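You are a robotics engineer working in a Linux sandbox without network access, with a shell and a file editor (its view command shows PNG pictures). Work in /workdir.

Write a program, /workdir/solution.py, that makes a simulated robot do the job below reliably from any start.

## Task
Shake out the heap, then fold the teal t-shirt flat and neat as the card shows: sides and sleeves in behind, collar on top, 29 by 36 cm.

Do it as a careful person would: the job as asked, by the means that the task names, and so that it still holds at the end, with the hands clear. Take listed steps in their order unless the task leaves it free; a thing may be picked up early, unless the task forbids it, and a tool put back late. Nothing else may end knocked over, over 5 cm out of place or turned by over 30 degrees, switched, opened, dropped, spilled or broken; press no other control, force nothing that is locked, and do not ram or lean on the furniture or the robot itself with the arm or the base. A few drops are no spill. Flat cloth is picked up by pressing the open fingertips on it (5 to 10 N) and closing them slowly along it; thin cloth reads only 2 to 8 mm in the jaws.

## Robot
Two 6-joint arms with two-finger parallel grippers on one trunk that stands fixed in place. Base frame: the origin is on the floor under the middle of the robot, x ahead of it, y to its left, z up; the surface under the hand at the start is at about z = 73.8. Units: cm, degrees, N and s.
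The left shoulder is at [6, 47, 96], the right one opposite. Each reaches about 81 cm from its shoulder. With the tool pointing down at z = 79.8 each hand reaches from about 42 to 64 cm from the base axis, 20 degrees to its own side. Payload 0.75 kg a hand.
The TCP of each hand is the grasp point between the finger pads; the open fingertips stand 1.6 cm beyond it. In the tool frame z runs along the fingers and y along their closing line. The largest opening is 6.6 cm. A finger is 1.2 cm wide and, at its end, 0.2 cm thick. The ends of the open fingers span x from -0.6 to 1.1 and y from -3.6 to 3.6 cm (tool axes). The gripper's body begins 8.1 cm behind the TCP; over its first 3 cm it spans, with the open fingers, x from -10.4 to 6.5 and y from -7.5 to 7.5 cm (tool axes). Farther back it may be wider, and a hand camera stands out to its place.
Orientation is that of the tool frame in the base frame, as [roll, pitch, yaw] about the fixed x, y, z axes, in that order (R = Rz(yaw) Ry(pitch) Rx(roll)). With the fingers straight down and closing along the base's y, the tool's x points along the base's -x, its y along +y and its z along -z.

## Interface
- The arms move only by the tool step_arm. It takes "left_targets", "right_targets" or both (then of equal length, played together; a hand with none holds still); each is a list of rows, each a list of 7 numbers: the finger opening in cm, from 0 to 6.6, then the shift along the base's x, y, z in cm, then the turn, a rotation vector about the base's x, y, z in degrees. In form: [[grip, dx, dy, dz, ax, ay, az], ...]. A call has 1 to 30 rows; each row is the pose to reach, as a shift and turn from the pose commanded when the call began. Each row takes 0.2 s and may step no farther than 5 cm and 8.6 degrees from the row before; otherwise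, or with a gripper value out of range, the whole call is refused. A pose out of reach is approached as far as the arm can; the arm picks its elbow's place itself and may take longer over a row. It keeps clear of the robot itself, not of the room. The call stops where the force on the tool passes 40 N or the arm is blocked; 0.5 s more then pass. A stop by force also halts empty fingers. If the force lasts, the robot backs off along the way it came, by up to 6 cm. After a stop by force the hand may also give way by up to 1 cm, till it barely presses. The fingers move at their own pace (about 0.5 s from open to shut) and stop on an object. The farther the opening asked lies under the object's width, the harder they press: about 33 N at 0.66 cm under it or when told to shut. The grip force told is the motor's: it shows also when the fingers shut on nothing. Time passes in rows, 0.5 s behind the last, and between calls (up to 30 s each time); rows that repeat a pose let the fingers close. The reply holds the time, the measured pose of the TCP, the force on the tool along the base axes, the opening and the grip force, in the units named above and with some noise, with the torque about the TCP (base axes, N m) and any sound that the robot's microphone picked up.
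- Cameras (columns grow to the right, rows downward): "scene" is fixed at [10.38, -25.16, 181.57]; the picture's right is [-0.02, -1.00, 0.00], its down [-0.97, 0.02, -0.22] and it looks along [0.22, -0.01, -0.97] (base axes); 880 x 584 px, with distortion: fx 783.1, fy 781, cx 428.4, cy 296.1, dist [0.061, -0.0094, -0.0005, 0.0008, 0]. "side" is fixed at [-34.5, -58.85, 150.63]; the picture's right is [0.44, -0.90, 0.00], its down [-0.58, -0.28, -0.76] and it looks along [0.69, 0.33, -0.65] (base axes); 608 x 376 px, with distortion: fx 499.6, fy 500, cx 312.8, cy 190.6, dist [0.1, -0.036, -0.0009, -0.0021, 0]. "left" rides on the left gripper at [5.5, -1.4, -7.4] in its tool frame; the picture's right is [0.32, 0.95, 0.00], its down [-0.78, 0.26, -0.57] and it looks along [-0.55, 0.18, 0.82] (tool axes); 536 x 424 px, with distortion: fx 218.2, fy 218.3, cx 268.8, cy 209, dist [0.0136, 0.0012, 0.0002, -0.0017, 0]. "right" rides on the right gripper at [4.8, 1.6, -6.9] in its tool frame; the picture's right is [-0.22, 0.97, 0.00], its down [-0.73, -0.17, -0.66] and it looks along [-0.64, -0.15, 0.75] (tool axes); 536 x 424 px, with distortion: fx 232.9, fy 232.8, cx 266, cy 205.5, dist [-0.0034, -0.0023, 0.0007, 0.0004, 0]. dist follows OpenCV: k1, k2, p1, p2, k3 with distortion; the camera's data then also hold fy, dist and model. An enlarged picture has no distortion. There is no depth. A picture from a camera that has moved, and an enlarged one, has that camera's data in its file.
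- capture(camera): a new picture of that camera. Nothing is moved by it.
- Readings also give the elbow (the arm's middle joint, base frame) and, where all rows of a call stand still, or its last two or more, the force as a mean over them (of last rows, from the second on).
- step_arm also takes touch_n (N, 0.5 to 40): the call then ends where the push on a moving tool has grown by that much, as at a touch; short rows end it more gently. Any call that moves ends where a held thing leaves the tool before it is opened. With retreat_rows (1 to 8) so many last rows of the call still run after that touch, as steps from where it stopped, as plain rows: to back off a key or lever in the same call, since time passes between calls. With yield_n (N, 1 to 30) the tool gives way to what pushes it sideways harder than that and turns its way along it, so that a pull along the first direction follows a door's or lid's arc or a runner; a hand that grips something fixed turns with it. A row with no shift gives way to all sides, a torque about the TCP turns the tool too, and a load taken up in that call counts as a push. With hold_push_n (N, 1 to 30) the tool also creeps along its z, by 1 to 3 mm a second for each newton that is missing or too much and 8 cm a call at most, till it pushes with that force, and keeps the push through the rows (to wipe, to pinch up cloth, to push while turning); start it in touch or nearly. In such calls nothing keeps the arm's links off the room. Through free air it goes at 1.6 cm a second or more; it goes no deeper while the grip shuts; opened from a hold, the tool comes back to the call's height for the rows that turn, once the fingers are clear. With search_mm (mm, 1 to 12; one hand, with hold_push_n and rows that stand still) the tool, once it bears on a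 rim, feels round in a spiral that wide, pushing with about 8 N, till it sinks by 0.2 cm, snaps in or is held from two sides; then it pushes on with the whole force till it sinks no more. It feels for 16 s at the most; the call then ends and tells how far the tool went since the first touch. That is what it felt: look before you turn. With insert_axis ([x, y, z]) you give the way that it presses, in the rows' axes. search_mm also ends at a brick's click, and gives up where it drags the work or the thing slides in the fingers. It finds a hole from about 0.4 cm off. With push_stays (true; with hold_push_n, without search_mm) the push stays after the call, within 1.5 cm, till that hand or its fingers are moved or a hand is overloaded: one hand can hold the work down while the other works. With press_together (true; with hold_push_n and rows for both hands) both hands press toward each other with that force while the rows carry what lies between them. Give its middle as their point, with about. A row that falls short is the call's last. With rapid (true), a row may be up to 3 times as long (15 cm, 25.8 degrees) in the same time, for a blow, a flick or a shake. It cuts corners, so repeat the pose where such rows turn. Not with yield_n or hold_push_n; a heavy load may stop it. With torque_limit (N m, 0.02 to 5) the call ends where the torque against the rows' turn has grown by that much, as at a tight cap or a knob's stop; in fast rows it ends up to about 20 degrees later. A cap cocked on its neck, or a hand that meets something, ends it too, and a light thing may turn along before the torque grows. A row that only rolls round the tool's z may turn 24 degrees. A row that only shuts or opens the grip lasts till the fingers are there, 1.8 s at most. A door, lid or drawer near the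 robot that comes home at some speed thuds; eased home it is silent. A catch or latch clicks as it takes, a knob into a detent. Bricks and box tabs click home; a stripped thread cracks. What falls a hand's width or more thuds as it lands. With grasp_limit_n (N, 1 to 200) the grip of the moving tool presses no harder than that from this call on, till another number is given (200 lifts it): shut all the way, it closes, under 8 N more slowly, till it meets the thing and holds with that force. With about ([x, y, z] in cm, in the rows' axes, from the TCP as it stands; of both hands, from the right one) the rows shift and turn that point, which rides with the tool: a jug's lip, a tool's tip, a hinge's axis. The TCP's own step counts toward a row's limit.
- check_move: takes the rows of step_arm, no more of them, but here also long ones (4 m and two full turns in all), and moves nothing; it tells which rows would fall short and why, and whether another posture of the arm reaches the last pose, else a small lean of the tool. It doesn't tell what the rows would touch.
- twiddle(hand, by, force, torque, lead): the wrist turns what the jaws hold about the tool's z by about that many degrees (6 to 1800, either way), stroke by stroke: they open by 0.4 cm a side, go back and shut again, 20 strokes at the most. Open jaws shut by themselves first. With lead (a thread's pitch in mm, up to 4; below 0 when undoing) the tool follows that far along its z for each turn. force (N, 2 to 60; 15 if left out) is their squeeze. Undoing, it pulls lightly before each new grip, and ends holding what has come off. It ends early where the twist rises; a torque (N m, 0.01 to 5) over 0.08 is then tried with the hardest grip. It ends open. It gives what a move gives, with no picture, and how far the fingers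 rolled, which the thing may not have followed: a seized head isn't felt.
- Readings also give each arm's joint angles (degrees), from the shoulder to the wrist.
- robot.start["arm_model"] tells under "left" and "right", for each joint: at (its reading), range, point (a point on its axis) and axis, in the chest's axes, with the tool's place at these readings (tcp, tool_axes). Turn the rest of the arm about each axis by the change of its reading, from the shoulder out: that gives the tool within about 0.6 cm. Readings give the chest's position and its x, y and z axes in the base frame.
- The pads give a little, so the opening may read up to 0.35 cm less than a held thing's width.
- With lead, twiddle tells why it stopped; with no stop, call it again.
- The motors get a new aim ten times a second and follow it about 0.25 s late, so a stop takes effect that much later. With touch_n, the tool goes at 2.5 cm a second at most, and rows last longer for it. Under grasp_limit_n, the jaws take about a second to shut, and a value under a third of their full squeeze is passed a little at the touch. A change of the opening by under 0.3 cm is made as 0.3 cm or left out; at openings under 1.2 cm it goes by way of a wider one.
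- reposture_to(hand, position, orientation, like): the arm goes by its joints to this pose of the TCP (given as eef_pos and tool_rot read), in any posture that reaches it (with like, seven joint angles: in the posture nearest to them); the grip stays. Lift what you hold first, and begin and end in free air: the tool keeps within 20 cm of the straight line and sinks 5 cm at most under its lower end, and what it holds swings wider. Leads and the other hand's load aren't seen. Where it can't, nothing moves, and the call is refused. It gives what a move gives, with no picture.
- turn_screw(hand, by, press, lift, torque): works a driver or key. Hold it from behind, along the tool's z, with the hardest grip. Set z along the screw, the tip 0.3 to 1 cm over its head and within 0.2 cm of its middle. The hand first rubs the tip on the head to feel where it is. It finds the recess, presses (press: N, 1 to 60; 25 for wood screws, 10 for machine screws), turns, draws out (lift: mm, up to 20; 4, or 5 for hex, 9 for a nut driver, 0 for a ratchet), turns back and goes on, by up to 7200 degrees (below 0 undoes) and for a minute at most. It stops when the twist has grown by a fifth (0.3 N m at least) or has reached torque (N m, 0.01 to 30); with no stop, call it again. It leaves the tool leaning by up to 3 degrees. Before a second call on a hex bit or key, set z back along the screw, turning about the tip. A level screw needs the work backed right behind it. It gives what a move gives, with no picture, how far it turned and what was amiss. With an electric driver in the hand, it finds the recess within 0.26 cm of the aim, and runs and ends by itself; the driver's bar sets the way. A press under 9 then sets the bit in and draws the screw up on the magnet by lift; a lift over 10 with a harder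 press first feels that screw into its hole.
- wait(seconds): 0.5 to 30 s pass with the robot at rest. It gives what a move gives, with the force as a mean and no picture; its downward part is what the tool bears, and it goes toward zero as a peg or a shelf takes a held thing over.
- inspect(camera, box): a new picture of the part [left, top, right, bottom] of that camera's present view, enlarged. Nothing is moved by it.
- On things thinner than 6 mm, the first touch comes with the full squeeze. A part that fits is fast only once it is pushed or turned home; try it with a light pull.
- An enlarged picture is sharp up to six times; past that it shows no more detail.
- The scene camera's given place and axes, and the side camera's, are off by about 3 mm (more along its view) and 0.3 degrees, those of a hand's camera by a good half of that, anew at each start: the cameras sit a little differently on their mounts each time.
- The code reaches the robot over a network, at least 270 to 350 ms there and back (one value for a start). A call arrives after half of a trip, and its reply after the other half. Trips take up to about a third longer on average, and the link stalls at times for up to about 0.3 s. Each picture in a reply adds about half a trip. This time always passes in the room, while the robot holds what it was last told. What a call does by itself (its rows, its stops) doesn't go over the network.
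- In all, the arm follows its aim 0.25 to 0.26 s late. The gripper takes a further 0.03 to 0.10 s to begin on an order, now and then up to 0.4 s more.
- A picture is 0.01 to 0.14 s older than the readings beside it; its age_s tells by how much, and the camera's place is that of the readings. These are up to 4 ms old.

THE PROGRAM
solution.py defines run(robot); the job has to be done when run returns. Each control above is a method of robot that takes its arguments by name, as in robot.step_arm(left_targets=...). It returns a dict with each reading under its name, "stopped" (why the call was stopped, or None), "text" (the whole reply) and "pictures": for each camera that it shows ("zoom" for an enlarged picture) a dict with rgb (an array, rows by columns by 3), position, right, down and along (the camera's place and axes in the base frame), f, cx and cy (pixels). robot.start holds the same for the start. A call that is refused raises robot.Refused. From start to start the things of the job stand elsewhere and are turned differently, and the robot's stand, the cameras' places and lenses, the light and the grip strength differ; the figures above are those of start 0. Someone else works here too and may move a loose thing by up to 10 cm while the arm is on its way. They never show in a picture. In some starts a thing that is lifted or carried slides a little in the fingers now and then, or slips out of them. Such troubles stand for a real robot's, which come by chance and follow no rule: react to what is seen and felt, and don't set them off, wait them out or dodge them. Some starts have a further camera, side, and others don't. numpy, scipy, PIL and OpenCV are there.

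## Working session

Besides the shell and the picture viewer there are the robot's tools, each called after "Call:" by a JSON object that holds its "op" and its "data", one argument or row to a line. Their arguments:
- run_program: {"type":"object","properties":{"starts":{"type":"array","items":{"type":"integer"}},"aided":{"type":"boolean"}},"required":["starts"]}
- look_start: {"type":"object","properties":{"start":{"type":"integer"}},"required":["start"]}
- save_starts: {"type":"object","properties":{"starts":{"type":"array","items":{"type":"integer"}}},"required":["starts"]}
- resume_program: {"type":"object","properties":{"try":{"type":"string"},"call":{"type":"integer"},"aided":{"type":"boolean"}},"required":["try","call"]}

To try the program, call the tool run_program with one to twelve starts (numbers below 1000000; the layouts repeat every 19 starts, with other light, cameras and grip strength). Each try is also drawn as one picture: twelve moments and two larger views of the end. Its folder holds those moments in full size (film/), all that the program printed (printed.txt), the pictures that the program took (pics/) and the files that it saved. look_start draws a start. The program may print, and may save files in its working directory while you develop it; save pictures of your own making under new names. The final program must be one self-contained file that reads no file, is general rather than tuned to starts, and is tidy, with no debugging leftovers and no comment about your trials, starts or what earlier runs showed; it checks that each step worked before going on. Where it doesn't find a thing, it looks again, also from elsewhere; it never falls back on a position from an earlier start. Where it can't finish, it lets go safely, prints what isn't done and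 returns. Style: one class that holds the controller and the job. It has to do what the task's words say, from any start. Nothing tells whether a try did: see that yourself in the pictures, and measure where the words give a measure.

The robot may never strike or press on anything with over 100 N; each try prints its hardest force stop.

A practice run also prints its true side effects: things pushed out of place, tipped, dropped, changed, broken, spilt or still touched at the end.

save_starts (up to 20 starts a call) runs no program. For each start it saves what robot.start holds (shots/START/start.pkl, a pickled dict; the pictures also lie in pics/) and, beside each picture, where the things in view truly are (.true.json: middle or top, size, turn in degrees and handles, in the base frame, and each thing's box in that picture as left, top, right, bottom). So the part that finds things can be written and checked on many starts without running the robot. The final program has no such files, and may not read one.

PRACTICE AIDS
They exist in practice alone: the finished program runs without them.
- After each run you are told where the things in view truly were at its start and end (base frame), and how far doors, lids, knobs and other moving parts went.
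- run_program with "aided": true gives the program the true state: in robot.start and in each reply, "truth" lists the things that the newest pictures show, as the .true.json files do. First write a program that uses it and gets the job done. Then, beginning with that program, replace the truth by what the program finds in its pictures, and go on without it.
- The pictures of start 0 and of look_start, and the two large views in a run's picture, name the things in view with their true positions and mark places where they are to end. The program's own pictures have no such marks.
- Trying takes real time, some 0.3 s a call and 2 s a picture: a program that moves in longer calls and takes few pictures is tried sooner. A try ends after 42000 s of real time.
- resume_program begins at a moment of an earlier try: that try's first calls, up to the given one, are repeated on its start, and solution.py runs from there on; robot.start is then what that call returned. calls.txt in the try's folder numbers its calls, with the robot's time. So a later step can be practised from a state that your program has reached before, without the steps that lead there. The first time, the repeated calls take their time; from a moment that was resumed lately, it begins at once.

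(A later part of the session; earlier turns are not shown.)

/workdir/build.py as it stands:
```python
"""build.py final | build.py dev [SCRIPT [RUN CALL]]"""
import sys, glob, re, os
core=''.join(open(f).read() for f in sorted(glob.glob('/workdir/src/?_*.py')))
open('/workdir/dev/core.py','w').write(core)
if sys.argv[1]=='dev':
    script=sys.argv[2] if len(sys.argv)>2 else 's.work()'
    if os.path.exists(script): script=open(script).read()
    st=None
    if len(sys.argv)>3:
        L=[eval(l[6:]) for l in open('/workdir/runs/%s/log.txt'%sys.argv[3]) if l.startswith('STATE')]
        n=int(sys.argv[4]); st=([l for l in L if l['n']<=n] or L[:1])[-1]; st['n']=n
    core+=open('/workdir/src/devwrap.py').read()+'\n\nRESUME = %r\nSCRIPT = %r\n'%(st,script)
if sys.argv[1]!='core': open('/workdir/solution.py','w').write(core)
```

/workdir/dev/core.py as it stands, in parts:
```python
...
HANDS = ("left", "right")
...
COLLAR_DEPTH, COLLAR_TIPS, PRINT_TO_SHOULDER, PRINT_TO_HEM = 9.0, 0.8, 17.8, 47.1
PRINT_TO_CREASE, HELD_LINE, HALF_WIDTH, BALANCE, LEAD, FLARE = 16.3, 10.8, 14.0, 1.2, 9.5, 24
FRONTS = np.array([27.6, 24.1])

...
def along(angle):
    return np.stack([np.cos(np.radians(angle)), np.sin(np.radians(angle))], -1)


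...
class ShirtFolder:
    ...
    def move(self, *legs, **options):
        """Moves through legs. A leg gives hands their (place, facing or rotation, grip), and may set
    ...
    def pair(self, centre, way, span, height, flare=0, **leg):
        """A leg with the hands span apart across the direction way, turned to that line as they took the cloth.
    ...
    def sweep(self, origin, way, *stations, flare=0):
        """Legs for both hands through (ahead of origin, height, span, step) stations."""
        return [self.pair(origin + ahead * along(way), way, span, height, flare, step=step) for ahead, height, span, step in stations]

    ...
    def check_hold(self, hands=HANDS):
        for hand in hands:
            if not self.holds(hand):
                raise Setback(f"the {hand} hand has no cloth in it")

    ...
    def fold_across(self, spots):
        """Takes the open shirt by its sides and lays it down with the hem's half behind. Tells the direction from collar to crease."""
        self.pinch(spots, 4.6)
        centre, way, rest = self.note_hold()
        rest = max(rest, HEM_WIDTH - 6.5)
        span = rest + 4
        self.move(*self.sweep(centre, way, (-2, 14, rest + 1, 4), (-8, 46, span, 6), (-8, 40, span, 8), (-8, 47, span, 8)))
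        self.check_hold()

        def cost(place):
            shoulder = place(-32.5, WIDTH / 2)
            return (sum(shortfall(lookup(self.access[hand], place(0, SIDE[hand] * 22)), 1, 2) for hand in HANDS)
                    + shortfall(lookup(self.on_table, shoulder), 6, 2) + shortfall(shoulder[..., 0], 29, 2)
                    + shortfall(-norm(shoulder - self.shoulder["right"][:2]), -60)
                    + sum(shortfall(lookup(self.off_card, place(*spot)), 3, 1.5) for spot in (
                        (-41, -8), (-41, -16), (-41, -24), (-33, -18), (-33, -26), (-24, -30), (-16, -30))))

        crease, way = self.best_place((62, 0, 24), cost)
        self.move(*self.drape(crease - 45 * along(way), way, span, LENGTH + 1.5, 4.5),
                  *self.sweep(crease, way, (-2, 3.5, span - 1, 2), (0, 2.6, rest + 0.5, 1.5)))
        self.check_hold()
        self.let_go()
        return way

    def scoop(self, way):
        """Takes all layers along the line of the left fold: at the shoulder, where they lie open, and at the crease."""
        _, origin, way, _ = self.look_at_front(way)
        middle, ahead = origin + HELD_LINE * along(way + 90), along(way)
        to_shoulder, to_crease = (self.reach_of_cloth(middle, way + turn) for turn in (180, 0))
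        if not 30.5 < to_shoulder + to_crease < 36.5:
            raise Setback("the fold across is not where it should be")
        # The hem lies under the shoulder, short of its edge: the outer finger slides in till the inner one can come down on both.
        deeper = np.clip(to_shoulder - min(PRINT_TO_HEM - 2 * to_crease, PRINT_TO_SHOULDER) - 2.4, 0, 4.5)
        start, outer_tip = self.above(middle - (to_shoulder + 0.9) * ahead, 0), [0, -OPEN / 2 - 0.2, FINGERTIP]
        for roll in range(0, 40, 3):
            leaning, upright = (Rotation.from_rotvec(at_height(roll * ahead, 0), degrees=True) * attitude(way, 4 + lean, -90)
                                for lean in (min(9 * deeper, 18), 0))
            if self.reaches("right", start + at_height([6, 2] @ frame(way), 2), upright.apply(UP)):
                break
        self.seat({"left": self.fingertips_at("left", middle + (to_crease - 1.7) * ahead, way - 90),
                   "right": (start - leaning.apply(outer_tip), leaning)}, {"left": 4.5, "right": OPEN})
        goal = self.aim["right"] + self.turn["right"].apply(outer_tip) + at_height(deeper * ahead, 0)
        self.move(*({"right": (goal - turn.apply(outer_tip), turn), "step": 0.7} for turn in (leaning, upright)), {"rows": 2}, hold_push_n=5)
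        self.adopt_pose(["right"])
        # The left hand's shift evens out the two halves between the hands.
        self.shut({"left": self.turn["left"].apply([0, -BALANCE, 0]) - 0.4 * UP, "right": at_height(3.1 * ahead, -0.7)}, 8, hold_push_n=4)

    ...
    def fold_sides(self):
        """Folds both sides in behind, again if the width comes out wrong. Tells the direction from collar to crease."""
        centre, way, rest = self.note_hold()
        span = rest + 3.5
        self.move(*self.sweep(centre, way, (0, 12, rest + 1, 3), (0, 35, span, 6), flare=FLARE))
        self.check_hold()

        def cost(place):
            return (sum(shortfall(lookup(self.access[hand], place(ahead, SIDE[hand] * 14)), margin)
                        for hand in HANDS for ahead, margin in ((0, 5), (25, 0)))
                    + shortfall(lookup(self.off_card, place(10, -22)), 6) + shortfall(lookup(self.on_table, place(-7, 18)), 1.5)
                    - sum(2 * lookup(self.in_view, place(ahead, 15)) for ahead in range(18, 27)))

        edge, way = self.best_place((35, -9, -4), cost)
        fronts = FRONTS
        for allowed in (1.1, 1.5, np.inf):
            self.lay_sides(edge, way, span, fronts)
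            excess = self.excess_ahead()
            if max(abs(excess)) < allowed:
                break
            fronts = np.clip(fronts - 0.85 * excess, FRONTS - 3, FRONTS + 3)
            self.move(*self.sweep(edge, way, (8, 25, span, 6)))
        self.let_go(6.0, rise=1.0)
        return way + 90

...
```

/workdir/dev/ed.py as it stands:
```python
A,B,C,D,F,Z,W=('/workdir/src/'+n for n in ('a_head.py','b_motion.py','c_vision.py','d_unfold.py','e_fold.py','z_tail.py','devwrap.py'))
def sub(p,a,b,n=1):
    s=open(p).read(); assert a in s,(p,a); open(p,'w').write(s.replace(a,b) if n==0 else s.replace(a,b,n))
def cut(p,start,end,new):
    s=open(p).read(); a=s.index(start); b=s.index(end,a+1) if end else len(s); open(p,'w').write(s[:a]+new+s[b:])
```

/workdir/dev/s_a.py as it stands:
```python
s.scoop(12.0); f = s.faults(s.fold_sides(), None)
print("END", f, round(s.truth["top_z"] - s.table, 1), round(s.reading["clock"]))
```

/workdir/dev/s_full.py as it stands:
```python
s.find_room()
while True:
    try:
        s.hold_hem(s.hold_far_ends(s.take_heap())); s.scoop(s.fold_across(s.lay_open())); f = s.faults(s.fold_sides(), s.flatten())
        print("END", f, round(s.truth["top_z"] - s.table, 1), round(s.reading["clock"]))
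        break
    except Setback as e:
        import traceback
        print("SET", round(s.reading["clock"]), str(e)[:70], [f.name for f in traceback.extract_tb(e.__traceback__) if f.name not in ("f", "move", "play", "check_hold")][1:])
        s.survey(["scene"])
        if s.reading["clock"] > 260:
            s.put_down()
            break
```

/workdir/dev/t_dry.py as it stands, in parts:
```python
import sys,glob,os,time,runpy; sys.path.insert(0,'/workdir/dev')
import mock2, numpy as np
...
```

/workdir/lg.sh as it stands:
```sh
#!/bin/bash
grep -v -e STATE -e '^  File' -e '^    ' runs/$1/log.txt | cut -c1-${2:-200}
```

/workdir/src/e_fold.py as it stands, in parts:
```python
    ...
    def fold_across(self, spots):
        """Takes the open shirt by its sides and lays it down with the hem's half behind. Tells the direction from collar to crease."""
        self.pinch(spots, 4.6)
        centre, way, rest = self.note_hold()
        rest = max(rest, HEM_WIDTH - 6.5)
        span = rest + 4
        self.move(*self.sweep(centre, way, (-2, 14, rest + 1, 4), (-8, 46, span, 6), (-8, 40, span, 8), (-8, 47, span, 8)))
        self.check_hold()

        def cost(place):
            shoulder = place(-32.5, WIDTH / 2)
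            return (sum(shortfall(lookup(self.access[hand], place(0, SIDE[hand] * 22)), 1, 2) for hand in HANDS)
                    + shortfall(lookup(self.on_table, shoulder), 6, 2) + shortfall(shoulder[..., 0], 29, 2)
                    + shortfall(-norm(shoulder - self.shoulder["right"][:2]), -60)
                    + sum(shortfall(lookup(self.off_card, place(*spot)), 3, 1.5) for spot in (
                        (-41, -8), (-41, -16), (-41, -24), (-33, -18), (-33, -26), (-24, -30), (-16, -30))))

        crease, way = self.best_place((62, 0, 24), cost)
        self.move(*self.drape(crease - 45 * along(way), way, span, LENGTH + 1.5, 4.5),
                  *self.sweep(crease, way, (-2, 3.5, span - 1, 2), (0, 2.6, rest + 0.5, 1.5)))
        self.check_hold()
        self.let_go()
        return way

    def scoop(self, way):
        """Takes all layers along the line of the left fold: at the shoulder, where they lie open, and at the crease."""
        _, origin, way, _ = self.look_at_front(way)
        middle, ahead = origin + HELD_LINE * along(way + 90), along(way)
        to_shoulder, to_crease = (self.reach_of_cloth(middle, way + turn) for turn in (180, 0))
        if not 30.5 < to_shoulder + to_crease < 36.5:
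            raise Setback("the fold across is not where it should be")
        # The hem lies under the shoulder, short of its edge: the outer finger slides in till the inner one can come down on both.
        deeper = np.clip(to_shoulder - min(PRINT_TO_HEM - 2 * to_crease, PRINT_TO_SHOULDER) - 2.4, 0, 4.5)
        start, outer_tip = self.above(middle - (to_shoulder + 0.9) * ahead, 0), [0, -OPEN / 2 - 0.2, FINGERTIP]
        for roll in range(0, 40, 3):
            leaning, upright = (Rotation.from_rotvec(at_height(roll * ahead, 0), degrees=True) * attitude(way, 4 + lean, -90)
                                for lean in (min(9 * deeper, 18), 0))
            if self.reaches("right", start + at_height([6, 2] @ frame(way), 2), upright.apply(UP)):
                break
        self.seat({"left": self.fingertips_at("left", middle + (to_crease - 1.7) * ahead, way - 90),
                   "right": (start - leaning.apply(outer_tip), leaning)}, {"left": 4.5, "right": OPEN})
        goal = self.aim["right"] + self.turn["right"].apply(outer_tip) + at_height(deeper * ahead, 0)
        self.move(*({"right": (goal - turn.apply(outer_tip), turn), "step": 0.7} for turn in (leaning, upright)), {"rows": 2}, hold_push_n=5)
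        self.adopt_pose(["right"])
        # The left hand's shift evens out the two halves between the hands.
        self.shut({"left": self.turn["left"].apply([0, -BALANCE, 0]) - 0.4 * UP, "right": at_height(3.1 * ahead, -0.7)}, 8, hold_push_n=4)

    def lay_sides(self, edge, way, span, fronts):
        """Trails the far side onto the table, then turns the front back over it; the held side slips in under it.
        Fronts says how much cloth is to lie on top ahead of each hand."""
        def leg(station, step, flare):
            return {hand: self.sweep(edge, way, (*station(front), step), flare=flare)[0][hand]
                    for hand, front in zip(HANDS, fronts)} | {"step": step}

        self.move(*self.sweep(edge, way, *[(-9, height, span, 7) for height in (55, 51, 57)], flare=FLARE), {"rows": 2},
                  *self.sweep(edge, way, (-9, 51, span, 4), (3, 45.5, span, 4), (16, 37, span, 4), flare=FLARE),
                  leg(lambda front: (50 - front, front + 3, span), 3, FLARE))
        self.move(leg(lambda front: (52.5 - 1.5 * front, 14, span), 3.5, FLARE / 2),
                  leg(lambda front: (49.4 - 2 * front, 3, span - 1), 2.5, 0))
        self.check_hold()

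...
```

View /workdir/view/a.png

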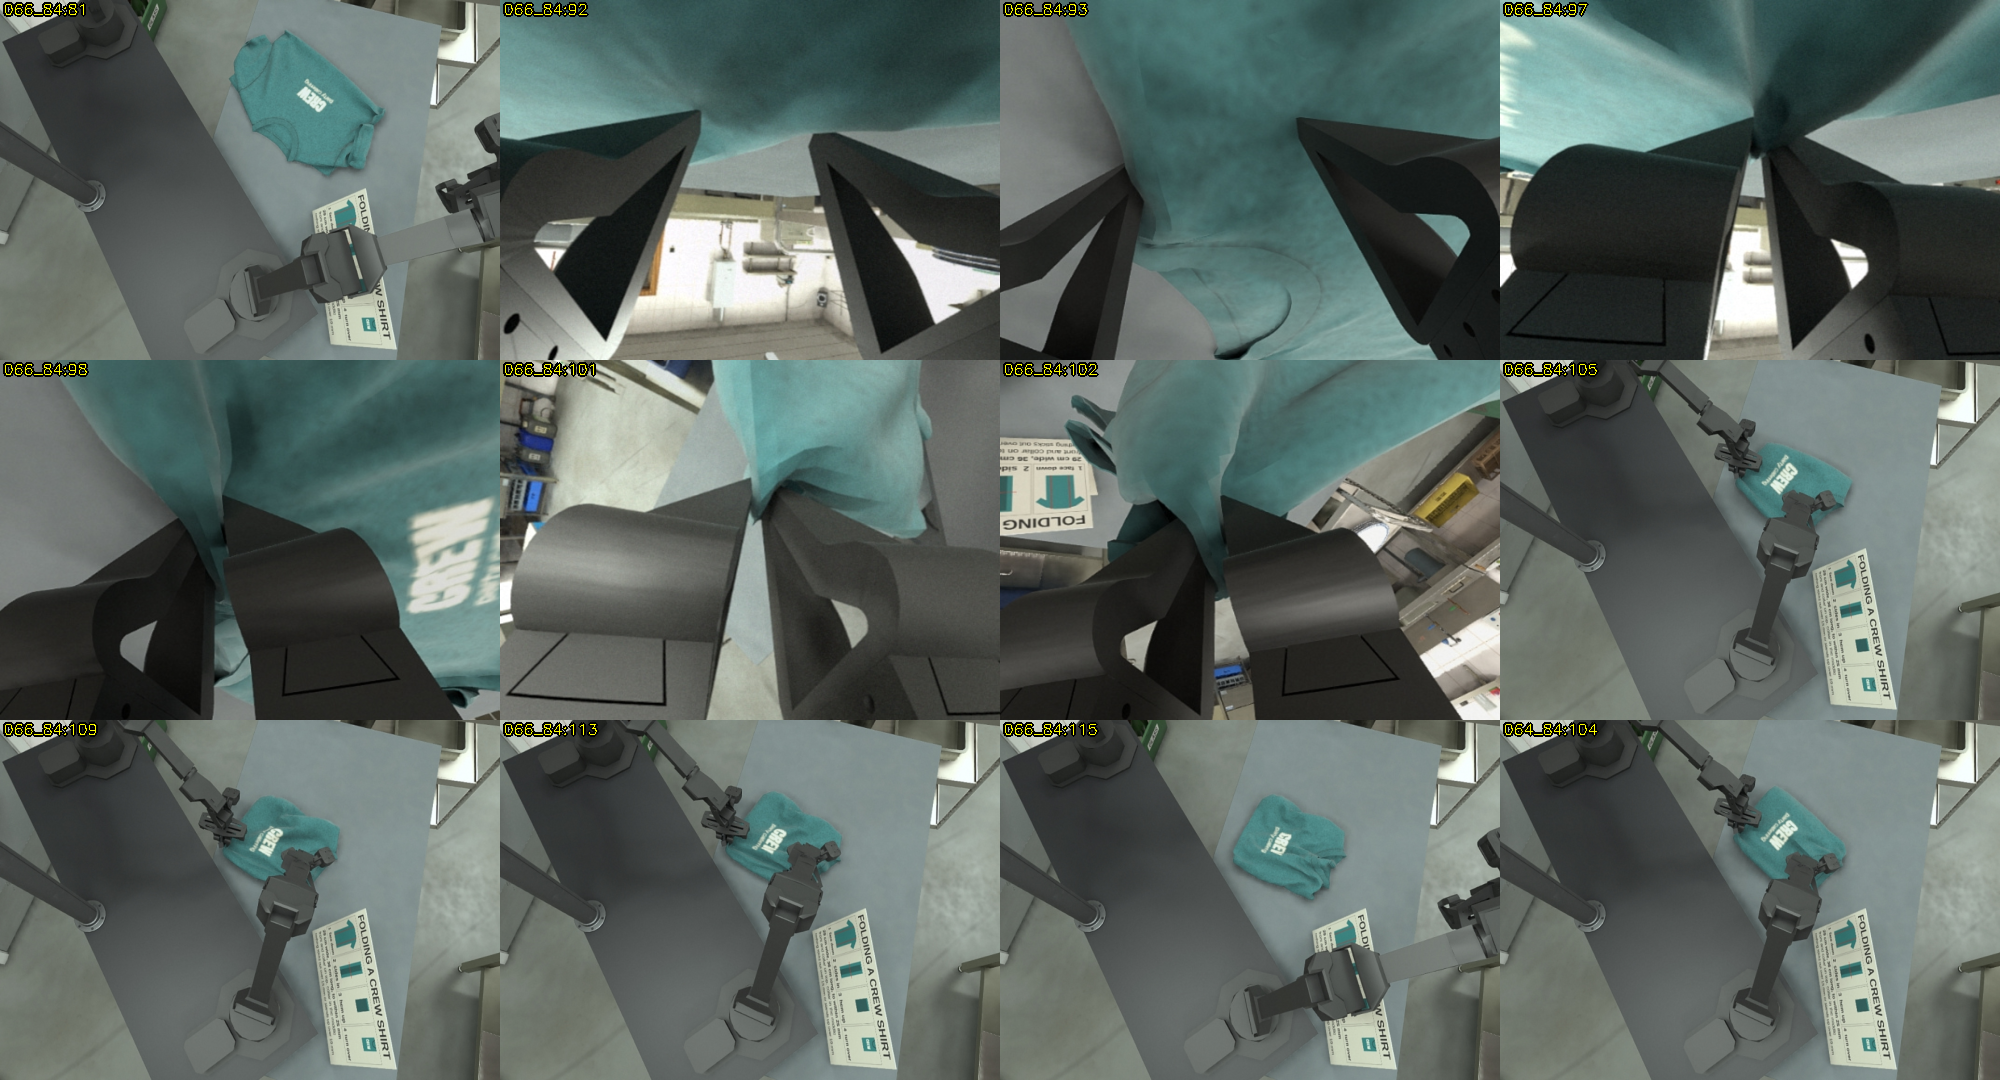

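```bash
cd /workdir; cat > /tmp/e.py <<'EOF'
import sys; sys.path.insert(0,'/workdir/dev')
from ed import *
sub(F,"apply([0, -BALANCE, 0])","apply([0, 0.4 * deeper - BALANCE, 0])")
sub(A,"16.3, 10.8, 14.0, 1.2, 9.5, 24","16.3, 10.8, 14.0, 1.0, 9.5, 24")
cut(F,"        def leg(station, step, flare):","        self.move(*self.sweep(edge, way, *[(-9",'''        def leg(aheads, heights, step, flare):
            across = np.sqrt(span ** 2 - np.ptp(aheads) ** 2 - np.ptp(heights) ** 2) + 0.3
            return {hand: self.pair(edge + ahead * along(way), way, across, height, flare)[hand]
                    for hand, (ahead, height) in zip(HANDS, np.broadcast(aheads, heights))} | {"step": step}

''')
sub(F,"leg(lambda front: (50 - front, front + 3, span), 3, FLARE))","leg(50 - fronts, fronts + 3, 3, FLARE))")
cut(F,"        self.move(leg(lambda front: (52.5","        self.check_hold()",'''        self.move(leg(52.5 - 1.5 * fronts, 14, 3.5, FLARE / 2), leg(49.4 - 2 * fronts, 3, 2.5, 0))
''')
EOF
python3 /tmp/e.py; sed -n '/def lay_sides/,/def excess/p' src/e_fold.py; python3 build.py dev dev/s_full.py; (cd dev; timeout 100 python3 t_dry.py 2>&1 | head -2 | cut -c1-100); python3 build.py dev dev/s_a.py 064_start84 80
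```

```text
    def lay_sides(self, edge, way, span, fronts):
        """Trails the far side onto the table, then turns the front back over it; the held side slips in under it.
        Fronts says how much cloth is to lie on top ahead of each hand."""
        def leg(aheads, heights, step, flare):
            across = np.sqrt(span ** 2 - np.ptp(aheads) ** 2 - np.ptp(heights) ** 2) + 0.3
            return {hand: self.pair(edge + ahead * along(way), way, across, height, flare)[hand]
                    for hand, (ahead, height) in zip(HANDS, np.broadcast(aheads, heights))} | {"step": step}

        self.move(*self.sweep(edge, way, *[(-9, height, span, 7) for height in (55, 51, 57)], flare=FLARE), {"rows": 2},
                  *self.sweep(edge, way, (-9, 51, span, 4), (3, 45.5, span, 4), (16, 37, span, 4), flare=FLARE),
                  leg(50 - fronts, fronts + 3, 3, FLARE))
        self.move(leg(52.5 - 1.5 * fronts, 14, 3.5, FLARE / 2), leg(49.4 - 2 * fronts, 3, 2.5, 0))
        self.check_hold()

    def excess_ahead(self):
63 [[34.0, -9.0, 82.0], [34.0, 9.0, 82.0], [34.0, -9.0, 82.0], ([38.0, -1.0], -12.0), [[70.25, 32.0]
1 [[34.0, -9.0, 82.0], [34.0, 9.0, 82.0], [34.0, -9.0, 82.0], ([37.0, -5.0], -4.0), [[70.25, 32.0], 
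```

Call:
{"op": "resume_program", "data": {
  "try": "064_start84",
  "call": 80,
  "aided": true
}}

```text
start 84: the program ran to its end; ended at 253 s after 35 calls; force stops 0; side effects: none; picture: runs/067_start84/film.png
truly, at the start (base frame, cm): teal t-shirt middle [36.6, -7.2, 78.3], its own corners (two of the hem, then the upper outer ends) [[29.8, -0.7, 74.3], [38.7, -6.8, 74.1], [21.9, -9.4, 75.1], [36.5, 1.9, 74.1]], the middle of its top edge [41.4, -17.6, 74.4], 12% lying open; folding card middle [32.0, -56.7, 83.8], turned -117.0 degrees
truly, at the end (base frame, cm): teal t-shirt middle [42.4, -9.6, 75.3], its own corners (two of the hem, then the upper outer ends) [[56.9, -20.1, 74.1], [47.9, -22.7, 74.3], [46.7, -14.1, 74.9], [40.9, -16.5, 74.1]], the middle of its top edge [49.0, -25.7, 74.1], 27% lying open; folding card middle [32.0, -56.7, 83.8], turned -117.0 degrees
The shirt's flatness could not be measured.
END [] 4.2 251
```

```bash
cd /workdir; ./lg.sh 067_start84 190 | grep -e step_arm -e GRIP -e 'X hang' -e excess -e measure -e hold -e lay_s | tail -24; python3 dev/lays.py 06[467]_start84 4; cp view/a.png view/b.png; python3 dev/parcel.py 064_start84 067_start84; python3 -c "
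import cv2,numpy as np
a,b=cv2.imread('view/a.png'),cv2.imread('view/b.png'); w=max(a.shape[1],b.shape[1]); cv2.imwrite('view/a.png',np.vstack([np.pad(x,((0,0),(0,w-x.shape[1]),(0,0))) for x in (b,a)]))"
```

```text
#95 step_arm 24/128 t=209.8 | l [65.8 7.2 75.7] e[-0.2 -0.2 -0.0] F[-6.4 2.0 6.6] w0.47 g6 | r [42.5 0.4 75.4] e[0.2 0.3 0.4] F[3.1 4.2 7.7] w0.81 g11 !! left hand out of reach, approached a
#96 step_arm 15/143 t=211.4 | l [65.4 8.0 77.3] e[-0.4 0.8 -3.4] F[4.7 -3.6 -2.0] w0.43 g4 | r [42.2 -0.5 78.2] e[-0.2 -0.9 -2.2] F[0.2 0.5 -1.7] w0.65 g5
#97 step_arm 14/156 t=213.0 | l [65.4 8.1 77.4] e[-0.4 0.8 -3.3] F[3.3 -2.7 -1.5] w0.37 g15 | r [42.4 -0.3 78.8] e[-0.1 -0.8 -1.7] F[-0.3 -1.2 -1.4] w0.56 g15
#98 step_arm 14/170 t=214.6 | l [65.4 8.1 77.4] e[-0.4 0.8 -3.3] F[3.4 -2.9 -1.8] w0.31 g33 | r [42.4 -0.4 78.7] e[-0.0 -0.8 -1.7] F[2.7 2.4 -0.8] w0.50 g33
  GRIP 1.0 [[0.0, 0.1, -0.4], [3.0, 0.8, -0.7]] [0.31, 0.5]
< note_hold [[54.14, 3.84], -73.78, 24.34]
#101 step_arm 32/212 t=218.6 | l [67.6 7.2 104.8] e[0.1 -0.5 -4.1] F[-1.9 -0.8 -1.4] w0.31 g33 | r [42.2 -0.4 106.6] e[1.4 -0.4 -2.3] F[2.6 1.1 -2.0] w0.50 g33
> lay_sides [27.6 24.1]
#102 step_arm 33/245 t=221.5 | l [28.4 3.1 127.2] e[0.9 -0.1 -1.7] F[0.8 -1.8 0.1] w0.31 g33 | r [27.5 -24.3 128.8] e[1.0 0.3 -0.1] F[0.7 1.9 2.3] w0.50 g33
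  X hang 27.8 L -0.0 27.4 -1.6 | hems 1.2 -5.5 -29.6 , -2.3 -1.2 -13.4 | sleeve 5.8 3.4 -44.4
#105 step_arm 45/299 t=227.5 | l [59.1 2.4 103.6] e[0.2 0.3 -1.0] F[0.0 -0.3 0.5] w0.31 g33 | r [61.5 -25.4 100.7] e[0.1 0.3 -0.4] F[-2.0 0.2 -0.6] w0.50 g33
#106 step_arm 43/342 t=231.4 | l [31.7 3.5 76.6] e[1.0 0.7 -0.4] F[4.6 -5.6 4.4] w0.31 g33 | r [36.6 -24.5 76.7] e[-0.1 0.2 -0.2] F[2.3 5.3 0.3] w0.50 g33
> excess_ahead
< excess_ahead [-2.32, 0.58]
#108 step_arm 26/374 t=233.9 | l [44.6 3.1 96.3] e[0.2 0.5 -2.6] F[0.1 -1.4 -0.2] w0.28 g33 | r [43.4 -25.0 97.7] e[-0.1 0.2 -1.2] F[0.9 2.9 -1.2] w0.50 g33
> lay_sides [29.6 23.6]
#109 step_arm 51/425 t=239.7 | l [57.1 2.1 105.1] e[0.2 0.4 -1.4] F[-0.8 -0.1 -0.7] w0.28 g33 | r [61.9 -25.0 100.4] e[-0.0 0.3 -0.2] F[-0.2 0.7 0.3] w0.50 g33
#110 step_arm 41/466 t=243.7 | l [28.2 2.9 76.5] e[1.5 0.9 -0.5] F[5.1 -6.4 4.4] w0.28 g33 | r [37.5 -23.6 76.6] e[-0.3 0.2 -0.3] F[0.6 5.0 0.0] w0.50 g33
> excess_ahead
< excess_ahead [-0.44, 0.26]
#112 step_arm 46/516 t=250.8 | l [48.8 44.9 117.3] e[0.8 0.9 -0.7] F[-3.3 -0.4 -3.1] w6.57 g0 | r [48.5 -52.4 118.0] e[0.5 -0.4 0.1] F[-4.1 1.7 -3.5] w6.60 g0
> measure [46.3, -23.42] 107.91
< measure [[31.0, 31.29], [3.49, 4.62], [12.42, 12.63], [15.97, 16.2]]
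The shirt's flatness could not be measured.
```

View /workdir/view/a.png

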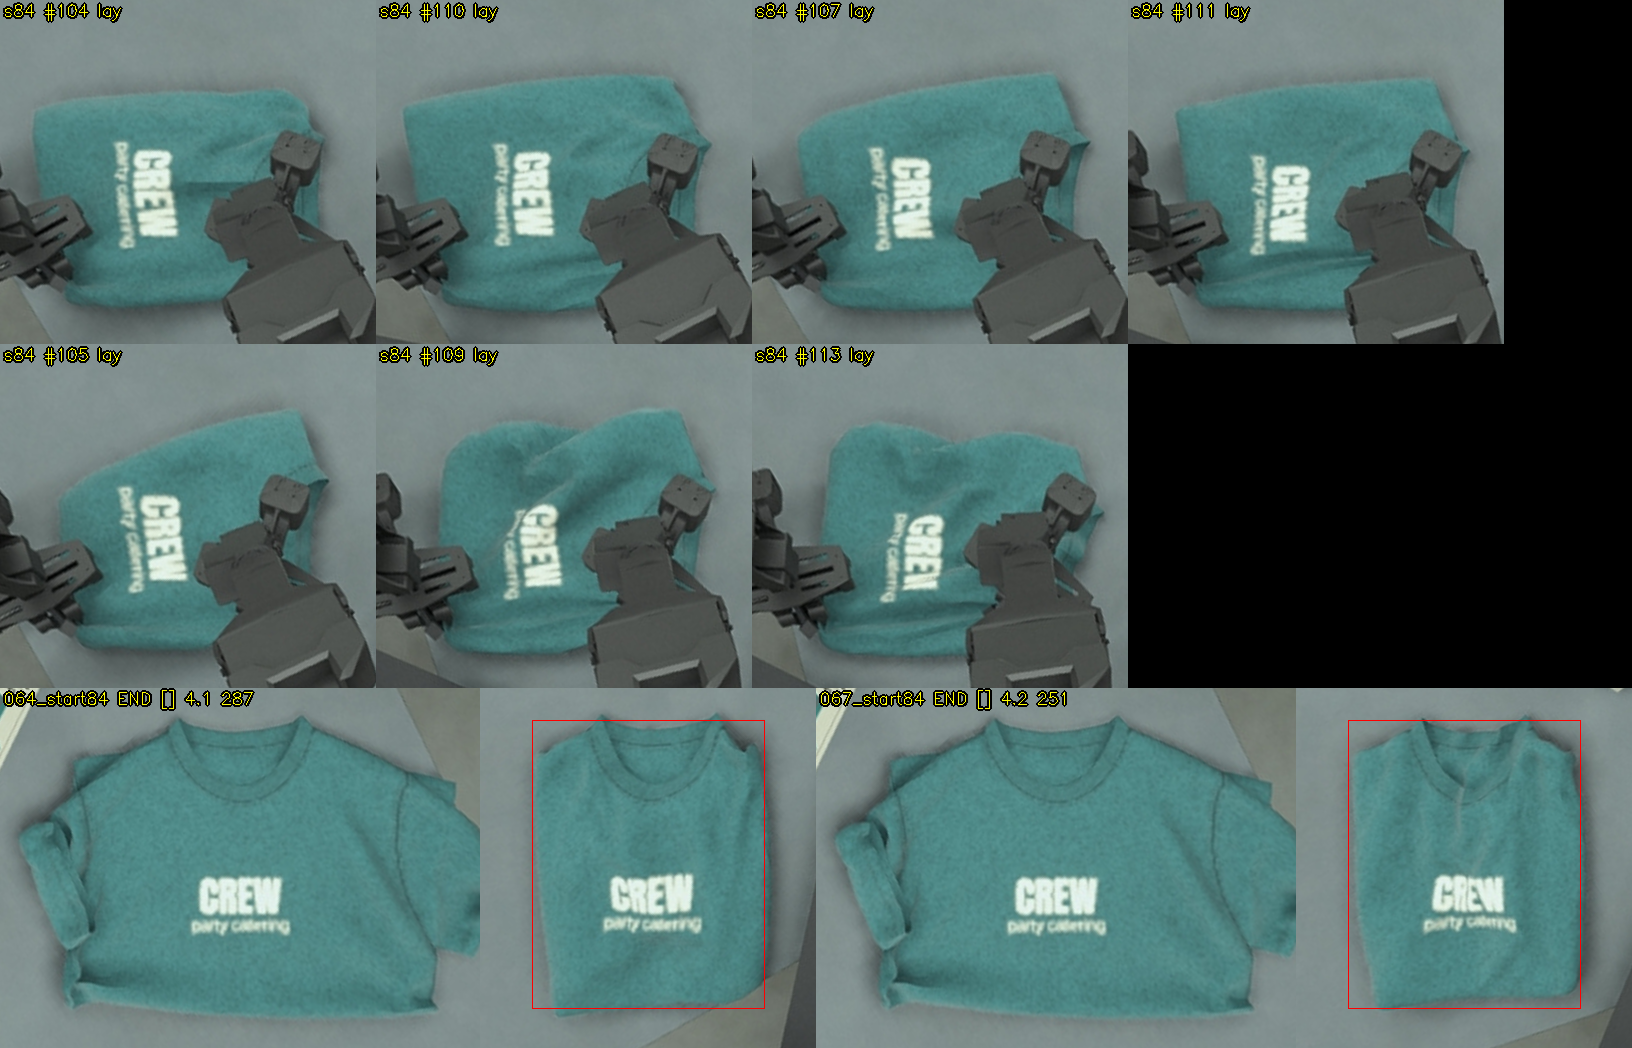

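```bash
cd /workdir; cat > /tmp/e.py <<'EOF'
import sys; sys.path.insert(0,'/workdir/dev')
from ed import *
sub(F,"0.4 * deeper - BALANCE","0.5 * deeper - BALANCE")
sub(F,"PRINT_TO_SHOULDER) - 2.4, 0, 4.5)","PRINT_TO_SHOULDER) - 3.0, 0, 3.6)")
sub(A,"16.3, 10.8, 14.0, 1.0, 9.5, 24","16.9, 10.7, 14.25, 1.0, 9.5, 24")
sub(A,"[27.6, 24.1]","[28.3, 24.3]")
sub(F,"FRONTS - 3, FRONTS + 3)\n","FRONTS - 3, FRONTS + 3)\n            fronts = np.clip(fronts, fronts.mean() - 3, fronts.mean() + 3)\n")
sub(F,"(-8, 46, span, 6), (-8, 40, span, 8), (-8, 47, span, 8)))","(-8, 46, span, 6),\n                              *[(-8, height, span, 10) for height in (40, 49, 40, 47)]))")
sub(F,"if not 30.5 < to_shoulder + to_crease < 36.5:","if not 31 < to_shoulder + to_crease < 37:")
EOF
python3 /tmp/e.py; python3 build.py dev dev/s_full.py; cd dev; timeout 300 python3 t_dry.py 2>&1 | cut -c1-60,230-; timeout 250 python3 t_dec.py 2>&1 | tail -3 | cut -c1-200
```

```text
63 [[34.0, -9.0, 82.0], [34.0, 9.0, 82.0], [34.0, -9.0, 82.0), ([66.0, 2.0], 14.0), ([36.0, -5.0], -4.0)] 632
1 [[34.0, -9.0, 82.0], [34.0, 9.0, 82.0], [34.0, -9.0, 82.0]4.0, 1.0], 16.0), ([31.0, -12.0], 4.0)] 636
13 [[34.0, -9.0, 82.0], [36.0, 7.0, 80.0], [34.0, -9.0, 82.0.0), ([65.0, -2.0], 18.0), ([35.0, -10.0], -4.0)] 632
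15 [[34.0, -9.0, 82.0], [36.0, 6.0, 79.0], [34.0, -9.0, 82.0.0), ([65.0, -3.0], 18.0), ([35.0, -12.0], -2.0)] 633
5 [[34.0, -9.0, 82.0], [34.0, 8.0, 82.0], [34.0, -9.0, 82.0]5.0, -1.0], 16.0), ([34.0, -15.0], 14.0)] 634
9 [[34.0, -9.0, 82.0], [34.0, 9.0, 82.0], [34.0, -9.0, 82.0]5.0, 0.0], 16.0), ([31.0, -12.0], 0.0)] 632
35 [[34.0, -9.0, 82.0], [37.0, 7.0, 79.0], [34.0, -9.0, 82.0[65.0, -3.0], 18.0), ([36.0, -11.0], -2.0)] 636
0 [[34.0, -9.0, 82.0], [38.0, 5.0, 77.0], [34.0, -9.0, 82.0], ([65.0, -4.0], 20.0), ([33.0, -17.0], 12.0)] 637
83 StopIteration()
85 StopIteration()
87 StopIteration()
```

```bash
cd /workdir/dev; cat t_dec.py; timeout 250 python3 t_dec.py 2>&1 | cut -c1-160
```

```text
"""runs hold_hem of the dev build on saved spreads, with the mock arms"""
import sys,glob,os,runpy,pickle; sys.path.insert(0,'/workdir/dev')
import mock2, replay
os.makedirs('/tmp/mock',exist_ok=True); os.chdir('/tmp/mock'); os.system('rm -f *')
G=runpy.run_path('/workdir/solution.py'); globals().update({k:v for k,v in G.items() if k[0]!='_' and k!='print'})
ims=[]
for P in replay.runs(['064']):
    if 'EXC' not in open(P+'printed.txt').read(): continue
    L=[l for l in open(P+'log.txt') if l[0]=='#']; k=max(i for i,l in enumerate(L) if l.split()[1]=='scene')
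    r=replay.Replay(P,int(L[k].split()[0][1:])); r.survey([l.split()[1] for l in L[k:]])
    class T(Dev):
        def survey(s,*a,**k): s.shirt,s.known,s.lettering=r.shirt,r.known,r.lettering
        def offset_seen(s,hand,xy): return np.zeros(2)
        def hold_far_ends(s,hand): raise StopIteration
        def tension(s): return 10*(norm(s.aim['left']-s.aim['right'])>70)
    s=T(mock2.Mock('0')); s.edges,s.card=r.edges,r.card; s.map_table(); s.im=r.colours[...,::-1].copy(); s.imname='x.jpg'; s.move(*s.withdraw())
    s.take({'left':np.array([50,10.]),'right':np.array([50,-20.])}); s.im=r.colours[...,::-1].copy()
    try: s.hold_hem(60)
    except (StopIteration,Setback) as e: print(P[-3:-1],repr(e))
    for nm,p in zip('HhSsN',r.truth['own_corners']+[r.truth['neck']]): cv2.putText(s.im,nm,to_px(p),0,.5,(255,0,255),1)
    cv2.putText(s.im,P[-3:-1],(75,90),0,.6,(0,255,255),2); ims.append(s.im[70:300,70:430])
cv2.imwrite('/workdir/view/a.png',np.vstack([np.hstack(ims[:5]),np.hstack(ims[5:])]))
76 StopIteration()
77 Setback("the shirt's corners lie out of reach")
78 StopIteration()
79 StopIteration()
80 StopIteration()
81 StopIteration()
82 StopIteration()
83 StopIteration()
85 StopIteration()
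87 StopIteration()
```

Call:
{"op": "run_program", "data": {
  "starts": [89,90,91,92,93,94,95,96,97,98,99],
  "aided": true
}}

```text
start 89: the program ran to its end; ended at 557 s after 234 calls; force stops 0; side effects: none; picture: runs/068_start89/film.png
truly, at the start (base frame, cm): teal t-shirt middle [34.3, -8.3, 80.2], its own corners (two of the hem, then the upper outer ends) [[31.8, 0.6, 75.0], [32.1, -2.5, 75.0], [24.8, -4.8, 77.4], [26.1, -5.1, 74.9]], the middle of its top edge [35.5, -11.1, 83.6], 10% lying open
truly, at the end (base frame, cm): teal t-shirt middle [46.0, -12.7, 76.2], its own corners (two of the hem, then the upper outer ends) [[41.8, -19.7, 75.0], [45.7, -19.8, 76.6], [50.0, -18.2, 76.4], [42.8, -17.0, 74.9]], the middle of its top edge [47.3, -31.8, 75.0], 29% lying open; folding card middle [35.7, -62.4, 84.6], turned -140.0 degrees
END ['its collar is crumpled'] 4.1 556

start 90: the program ran to its end; ended at 382 s after 189 calls; force stops 0; side effects: none; picture: runs/068_start90/film.png
truly, at the start (base frame, cm): teal t-shirt middle [38.4, -1.0, 78.2], its own corners (two of the hem, then the upper outer ends) [[30.8, 4.6, 74.2], [40.4, -0.3, 74.0], [24.0, -5.0, 75.0], [37.2, 8.0, 74.0]], the middle of its top edge [44.4, -10.7, 74.3], 12% lying open
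truly, at the end (base frame, cm): teal t-shirt middle [38.9, -2.6, 75.1], its own corners (two of the hem, then the upper outer ends) [[37.6, -10.9, 75.0], [36.9, -16.3, 74.0], [43.1, -7.7, 74.9], [36.5, -11.5, 74.0]], the middle of its top edge [39.6, -22.3, 74.0], 30% lying open; folding card middle [43.4, -62.0, 83.7], turned -129.0 degrees
END [] 3.8 380

start 91: the program ran to its end; ended at 357 s after 164 calls; force stops 0; side effects: none; picture: runs/068_start91/film.png
truly, at the start (base frame, cm): teal t-shirt middle [36.5, -8.0, 77.6], its own corners (two of the hem, then the upper outer ends) [[30.1, -1.2, 73.6], [38.7, -7.7, 73.4], [21.7, -9.6, 74.4], [36.9, 1.1, 73.3]], the middle of its top edge [40.8, -18.6, 73.7], 12% lying open
truly, at the end (base frame, cm): teal t-shirt middle [38.3, -6.4, 74.3], its own corners (two of the hem, then the upper outer ends) [[43.1, -18.9, 73.4], [31.9, -24.2, 73.4], [42.5, -11.2, 74.4], [36.1, -14.1, 73.3]], the middle of its top edge [41.1, -23.1, 73.5], 29% lying open
END [] 3.0 356

start 92: the program ran to its end; ended at 373 s after 175 calls; force stops 0; side effects: none; picture: runs/068_start92/film.png
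truly, at the start (base frame, cm): teal t-shirt middle [38.8, -6.5, 78.3], its own corners (two of the hem, then the upper outer ends) [[31.6, -0.4, 74.3], [40.9, -5.9, 74.1], [24.2, -9.6, 75.1], [38.2, 2.6, 74.0]], the middle of its top edge [44.2, -16.5, 74.4], 12% lying open; folding card middle [43.4, -54.9, 83.7], turned -156.0 degrees
truly, at the end (base frame, cm): teal t-shirt middle [40.6, -5.7, 75.2], its own corners (two of the hem, then the upper outer ends) [[41.6, -13.8, 75.0], [39.3, -19.1, 74.5], [47.2, -9.4, 75.5], [41.2, -13.8, 74.6]], the middle of its top edge [43.7, -24.1, 74.1], 29% lying open; folding card middle [43.4, -54.9, 83.7], turned -156.0 degrees
END ['its collar is 2.9 cm off the middle'] 3.8 371

start 93: the program ran to its end; ended at 334 s after 164 calls; force stops 0; side effects: none; picture: runs/068_start93/film.png
truly, at the start (base frame, cm): teal t-shirt middle [35.0, -5.5, 77.7], its own corners (two of the hem, then the upper outer ends) [[42.6, -10.9, 73.7], [32.9, -6.2, 73.5], [49.2, -1.1, 74.5], [36.3, -14.5, 73.5]], the middle of its top edge [28.7, 4.1, 73.8], 12% lying open; folding card middle [37.4, -53.2, 83.2], turned -144.0 degrees
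truly, at the end (base frame, cm): teal t-shirt middle [38.8, -4.0, 74.4], its own corners (two of the hem, then the upper outer ends) [[44.6, -17.2, 73.6], [34.3, -18.3, 74.2], [41.1, -8.3, 74.0], [35.6, -11.4, 73.5]], the middle of its top edge [39.4, -21.9, 73.5], 30% lying open; folding card middle [37.4, -53.2, 83.2], turned -144.0 degrees
END [] 3.4 332

start 94: the program ran to its end; ended at 416 s after 196 calls; force stops 0; side effects: none; picture: runs/068_start94/film.png
truly, at the start (base frame, cm): teal t-shirt middle [38.6, -6.7, 79.0], its own corners (two of the hem, then the upper outer ends) [[32.0, 0.0, 75.0], [40.8, -6.3, 74.8], [23.9, -8.6, 75.8], [38.8, 2.4, 74.8]], the middle of its top edge [43.2, -17.1, 75.1], 12% lying open; folding card middle [40.8, -60.4, 84.5], turned -145.0 degrees
truly, at the end (base frame, cm): teal t-shirt middle [42.2, -7.9, 75.9], its own corners (two of the hem, then the upper outer ends) [[43.5, -15.3, 75.8], [40.9, -16.0, 75.8], [46.6, -15.1, 76.8], [45.1, -16.3, 74.9]], the middle of its top edge [40.1, -26.7, 74.8], 29% lying open; folding card middle [40.8, -60.4, 84.5], turned -145.0 degrees
END ['its collar is 3.3 cm off the middle', 'its collar is crumpled'] 3.8 414

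start 95: the program ran to its end; ended at 403 s after 196 calls; force stops 0; side effects: none; picture: runs/068_start95/film.png
truly, at the start (base frame, cm): teal t-shirt middle [35.5, -13.3, 78.0], its own corners (two of the hem, then the upper outer ends) [[42.1, -20.0, 74.0], [33.3, -13.7, 73.8], [50.2, -11.4, 74.8], [35.3, -22.4, 73.7]], the middle of its top edge [30.8, -2.9, 74.1], 12% lying open; folding card middle [37.9, -62.9, 83.4], turned -141.0 degrees
truly, at the end (base frame, cm): teal t-shirt middle [41.9, -10.1, 74.7], its own corners (two of the hem, then the upper outer ends) [[49.7, -21.5, 73.7], [40.3, -27.7, 73.8], [46.9, -11.9, 74.5], [41.4, -19.3, 73.7]], the middle of its top edge [49.2, -26.3, 73.8], 28% lying open; folding card middle [37.9, -62.9, 83.4], turned -141.0 degrees
END [] 3.0 402

start 96: the program ran to its end; ended at 753 s after 344 calls; force stops 0; side effects: none; picture: runs/068_start96/film.png
truly, at the start (base frame, cm): teal t-shirt middle [34.7, -4.2, 79.4], its own corners (two of the hem, then the upper outer ends) [[31.3, 4.3, 74.2], [31.9, 1.2, 74.1], [24.9, -1.8, 76.6], [26.2, -2.0, 74.1]], the middle of its top edge [36.2, -6.9, 82.7], 10% lying open
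truly, at the end (base frame, cm): teal t-shirt middle [40.7, -4.8, 75.2], its own corners (two of the hem, then the upper outer ends) [[44.9, -18.3, 74.2], [44.7, -14.0, 75.1], [44.2, -8.2, 75.7], [39.4, -15.5, 74.1]], the middle of its top edge [43.9, -23.3, 74.5], 29% lying open; folding card middle [43.7, -52.2, 83.8], turned -147.0 degrees
SET 170 the left hand has no cloth in it ['lay_open', 'hang_out']
END [] 3.7 751

start 97: the program ran to its end; ended at 279 s after 131 calls; force stops 0; side effects: none; picture: runs/068_start97/film.png
truly, at the start (base frame, cm): teal t-shirt middle [36.4, -10.8, 78.4], its own corners (two of the hem, then the upper outer ends) [[43.5, -17.0, 74.4], [34.3, -11.4, 74.2], [51.0, -7.8, 75.2], [37.0, -20.0, 74.1]], the middle of its top edge [31.0, -0.8, 74.5], 12% lying open; folding card middle [38.1, -54.3, 83.8], turned -147.0 degrees
truly, at the end (base frame, cm): teal t-shirt middle [43.3, -9.2, 75.1], its own corners (two of the hem, then the upper outer ends) [[56.4, -22.6, 74.2], [43.2, -23.9, 74.1], [48.4, -10.3, 74.7], [43.3, -18.5, 74.1]], the middle of its top edge [47.4, -25.7, 74.2], 28% lying open; folding card middle [38.1, -54.3, 83.8], turned -147.0 degrees
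END [] 3.5 277

start 98: the program ran to its end; ended at 359 s after 165 calls; force stops 0; side effects: none; picture: runs/068_start98/film.png
truly, at the start (base frame, cm): teal t-shirt middle [38.3, -3.2, 78.7], its own corners (two of the hem, then the upper outer ends) [[31.3, 3.0, 74.7], [40.4, -2.7, 74.5], [23.7, -6.1, 75.5], [37.9, 5.9, 74.5]], the middle of its top edge [43.6, -13.3, 74.8], 12% lying open
truly, at the end (base frame, cm): teal t-shirt middle [38.2, -7.4, 75.6], its own corners (two of the hem, then the upper outer ends) [[49.3, -21.3, 74.5], [37.9, -23.4, 74.5], [42.2, -7.8, 75.9], [35.7, -15.6, 74.5]], the middle of its top edge [42.0, -23.6, 74.9], 27% lying open; folding card middle [36.0, -61.6, 84.2], turned -149.0 degrees
END [] 3.4 357

start 99: the program ran to its end; ended at 315 s after 152 calls; force stops 0; side effects: none; picture: runs/068_start99/film.png
truly, at the start (base frame, cm): teal t-shirt middle [35.3, -7.6, 77.8], its own corners (two of the hem, then the upper outer ends) [[28.9, -0.8, 73.8], [37.4, -7.3, 73.6], [20.4, -9.1, 74.6], [35.7, 1.5, 73.5]], the middle of its top edge [39.5, -18.2, 73.9], 12% lying open; folding card middle [37.4, -63.8, 83.2], turned -142.0 degrees
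truly, at the end (base frame, cm): teal t-shirt middle [38.7, -6.0, 74.8], its own corners (two of the hem, then the upper outer ends) [[40.5, -16.5, 73.7], [43.8, -15.8, 74.5], [41.0, -10.2, 74.5], [37.4, -14.1, 73.5]], the middle of its top edge [42.7, -24.6, 73.9], 29% lying open; folding card middle [37.4, -63.8, 83.2], turned -142.0 degrees
SET 307 stopped in row 7 (left hand): the arm was blocked (arm near the robot' ['fold_sides', 'let_go']
```

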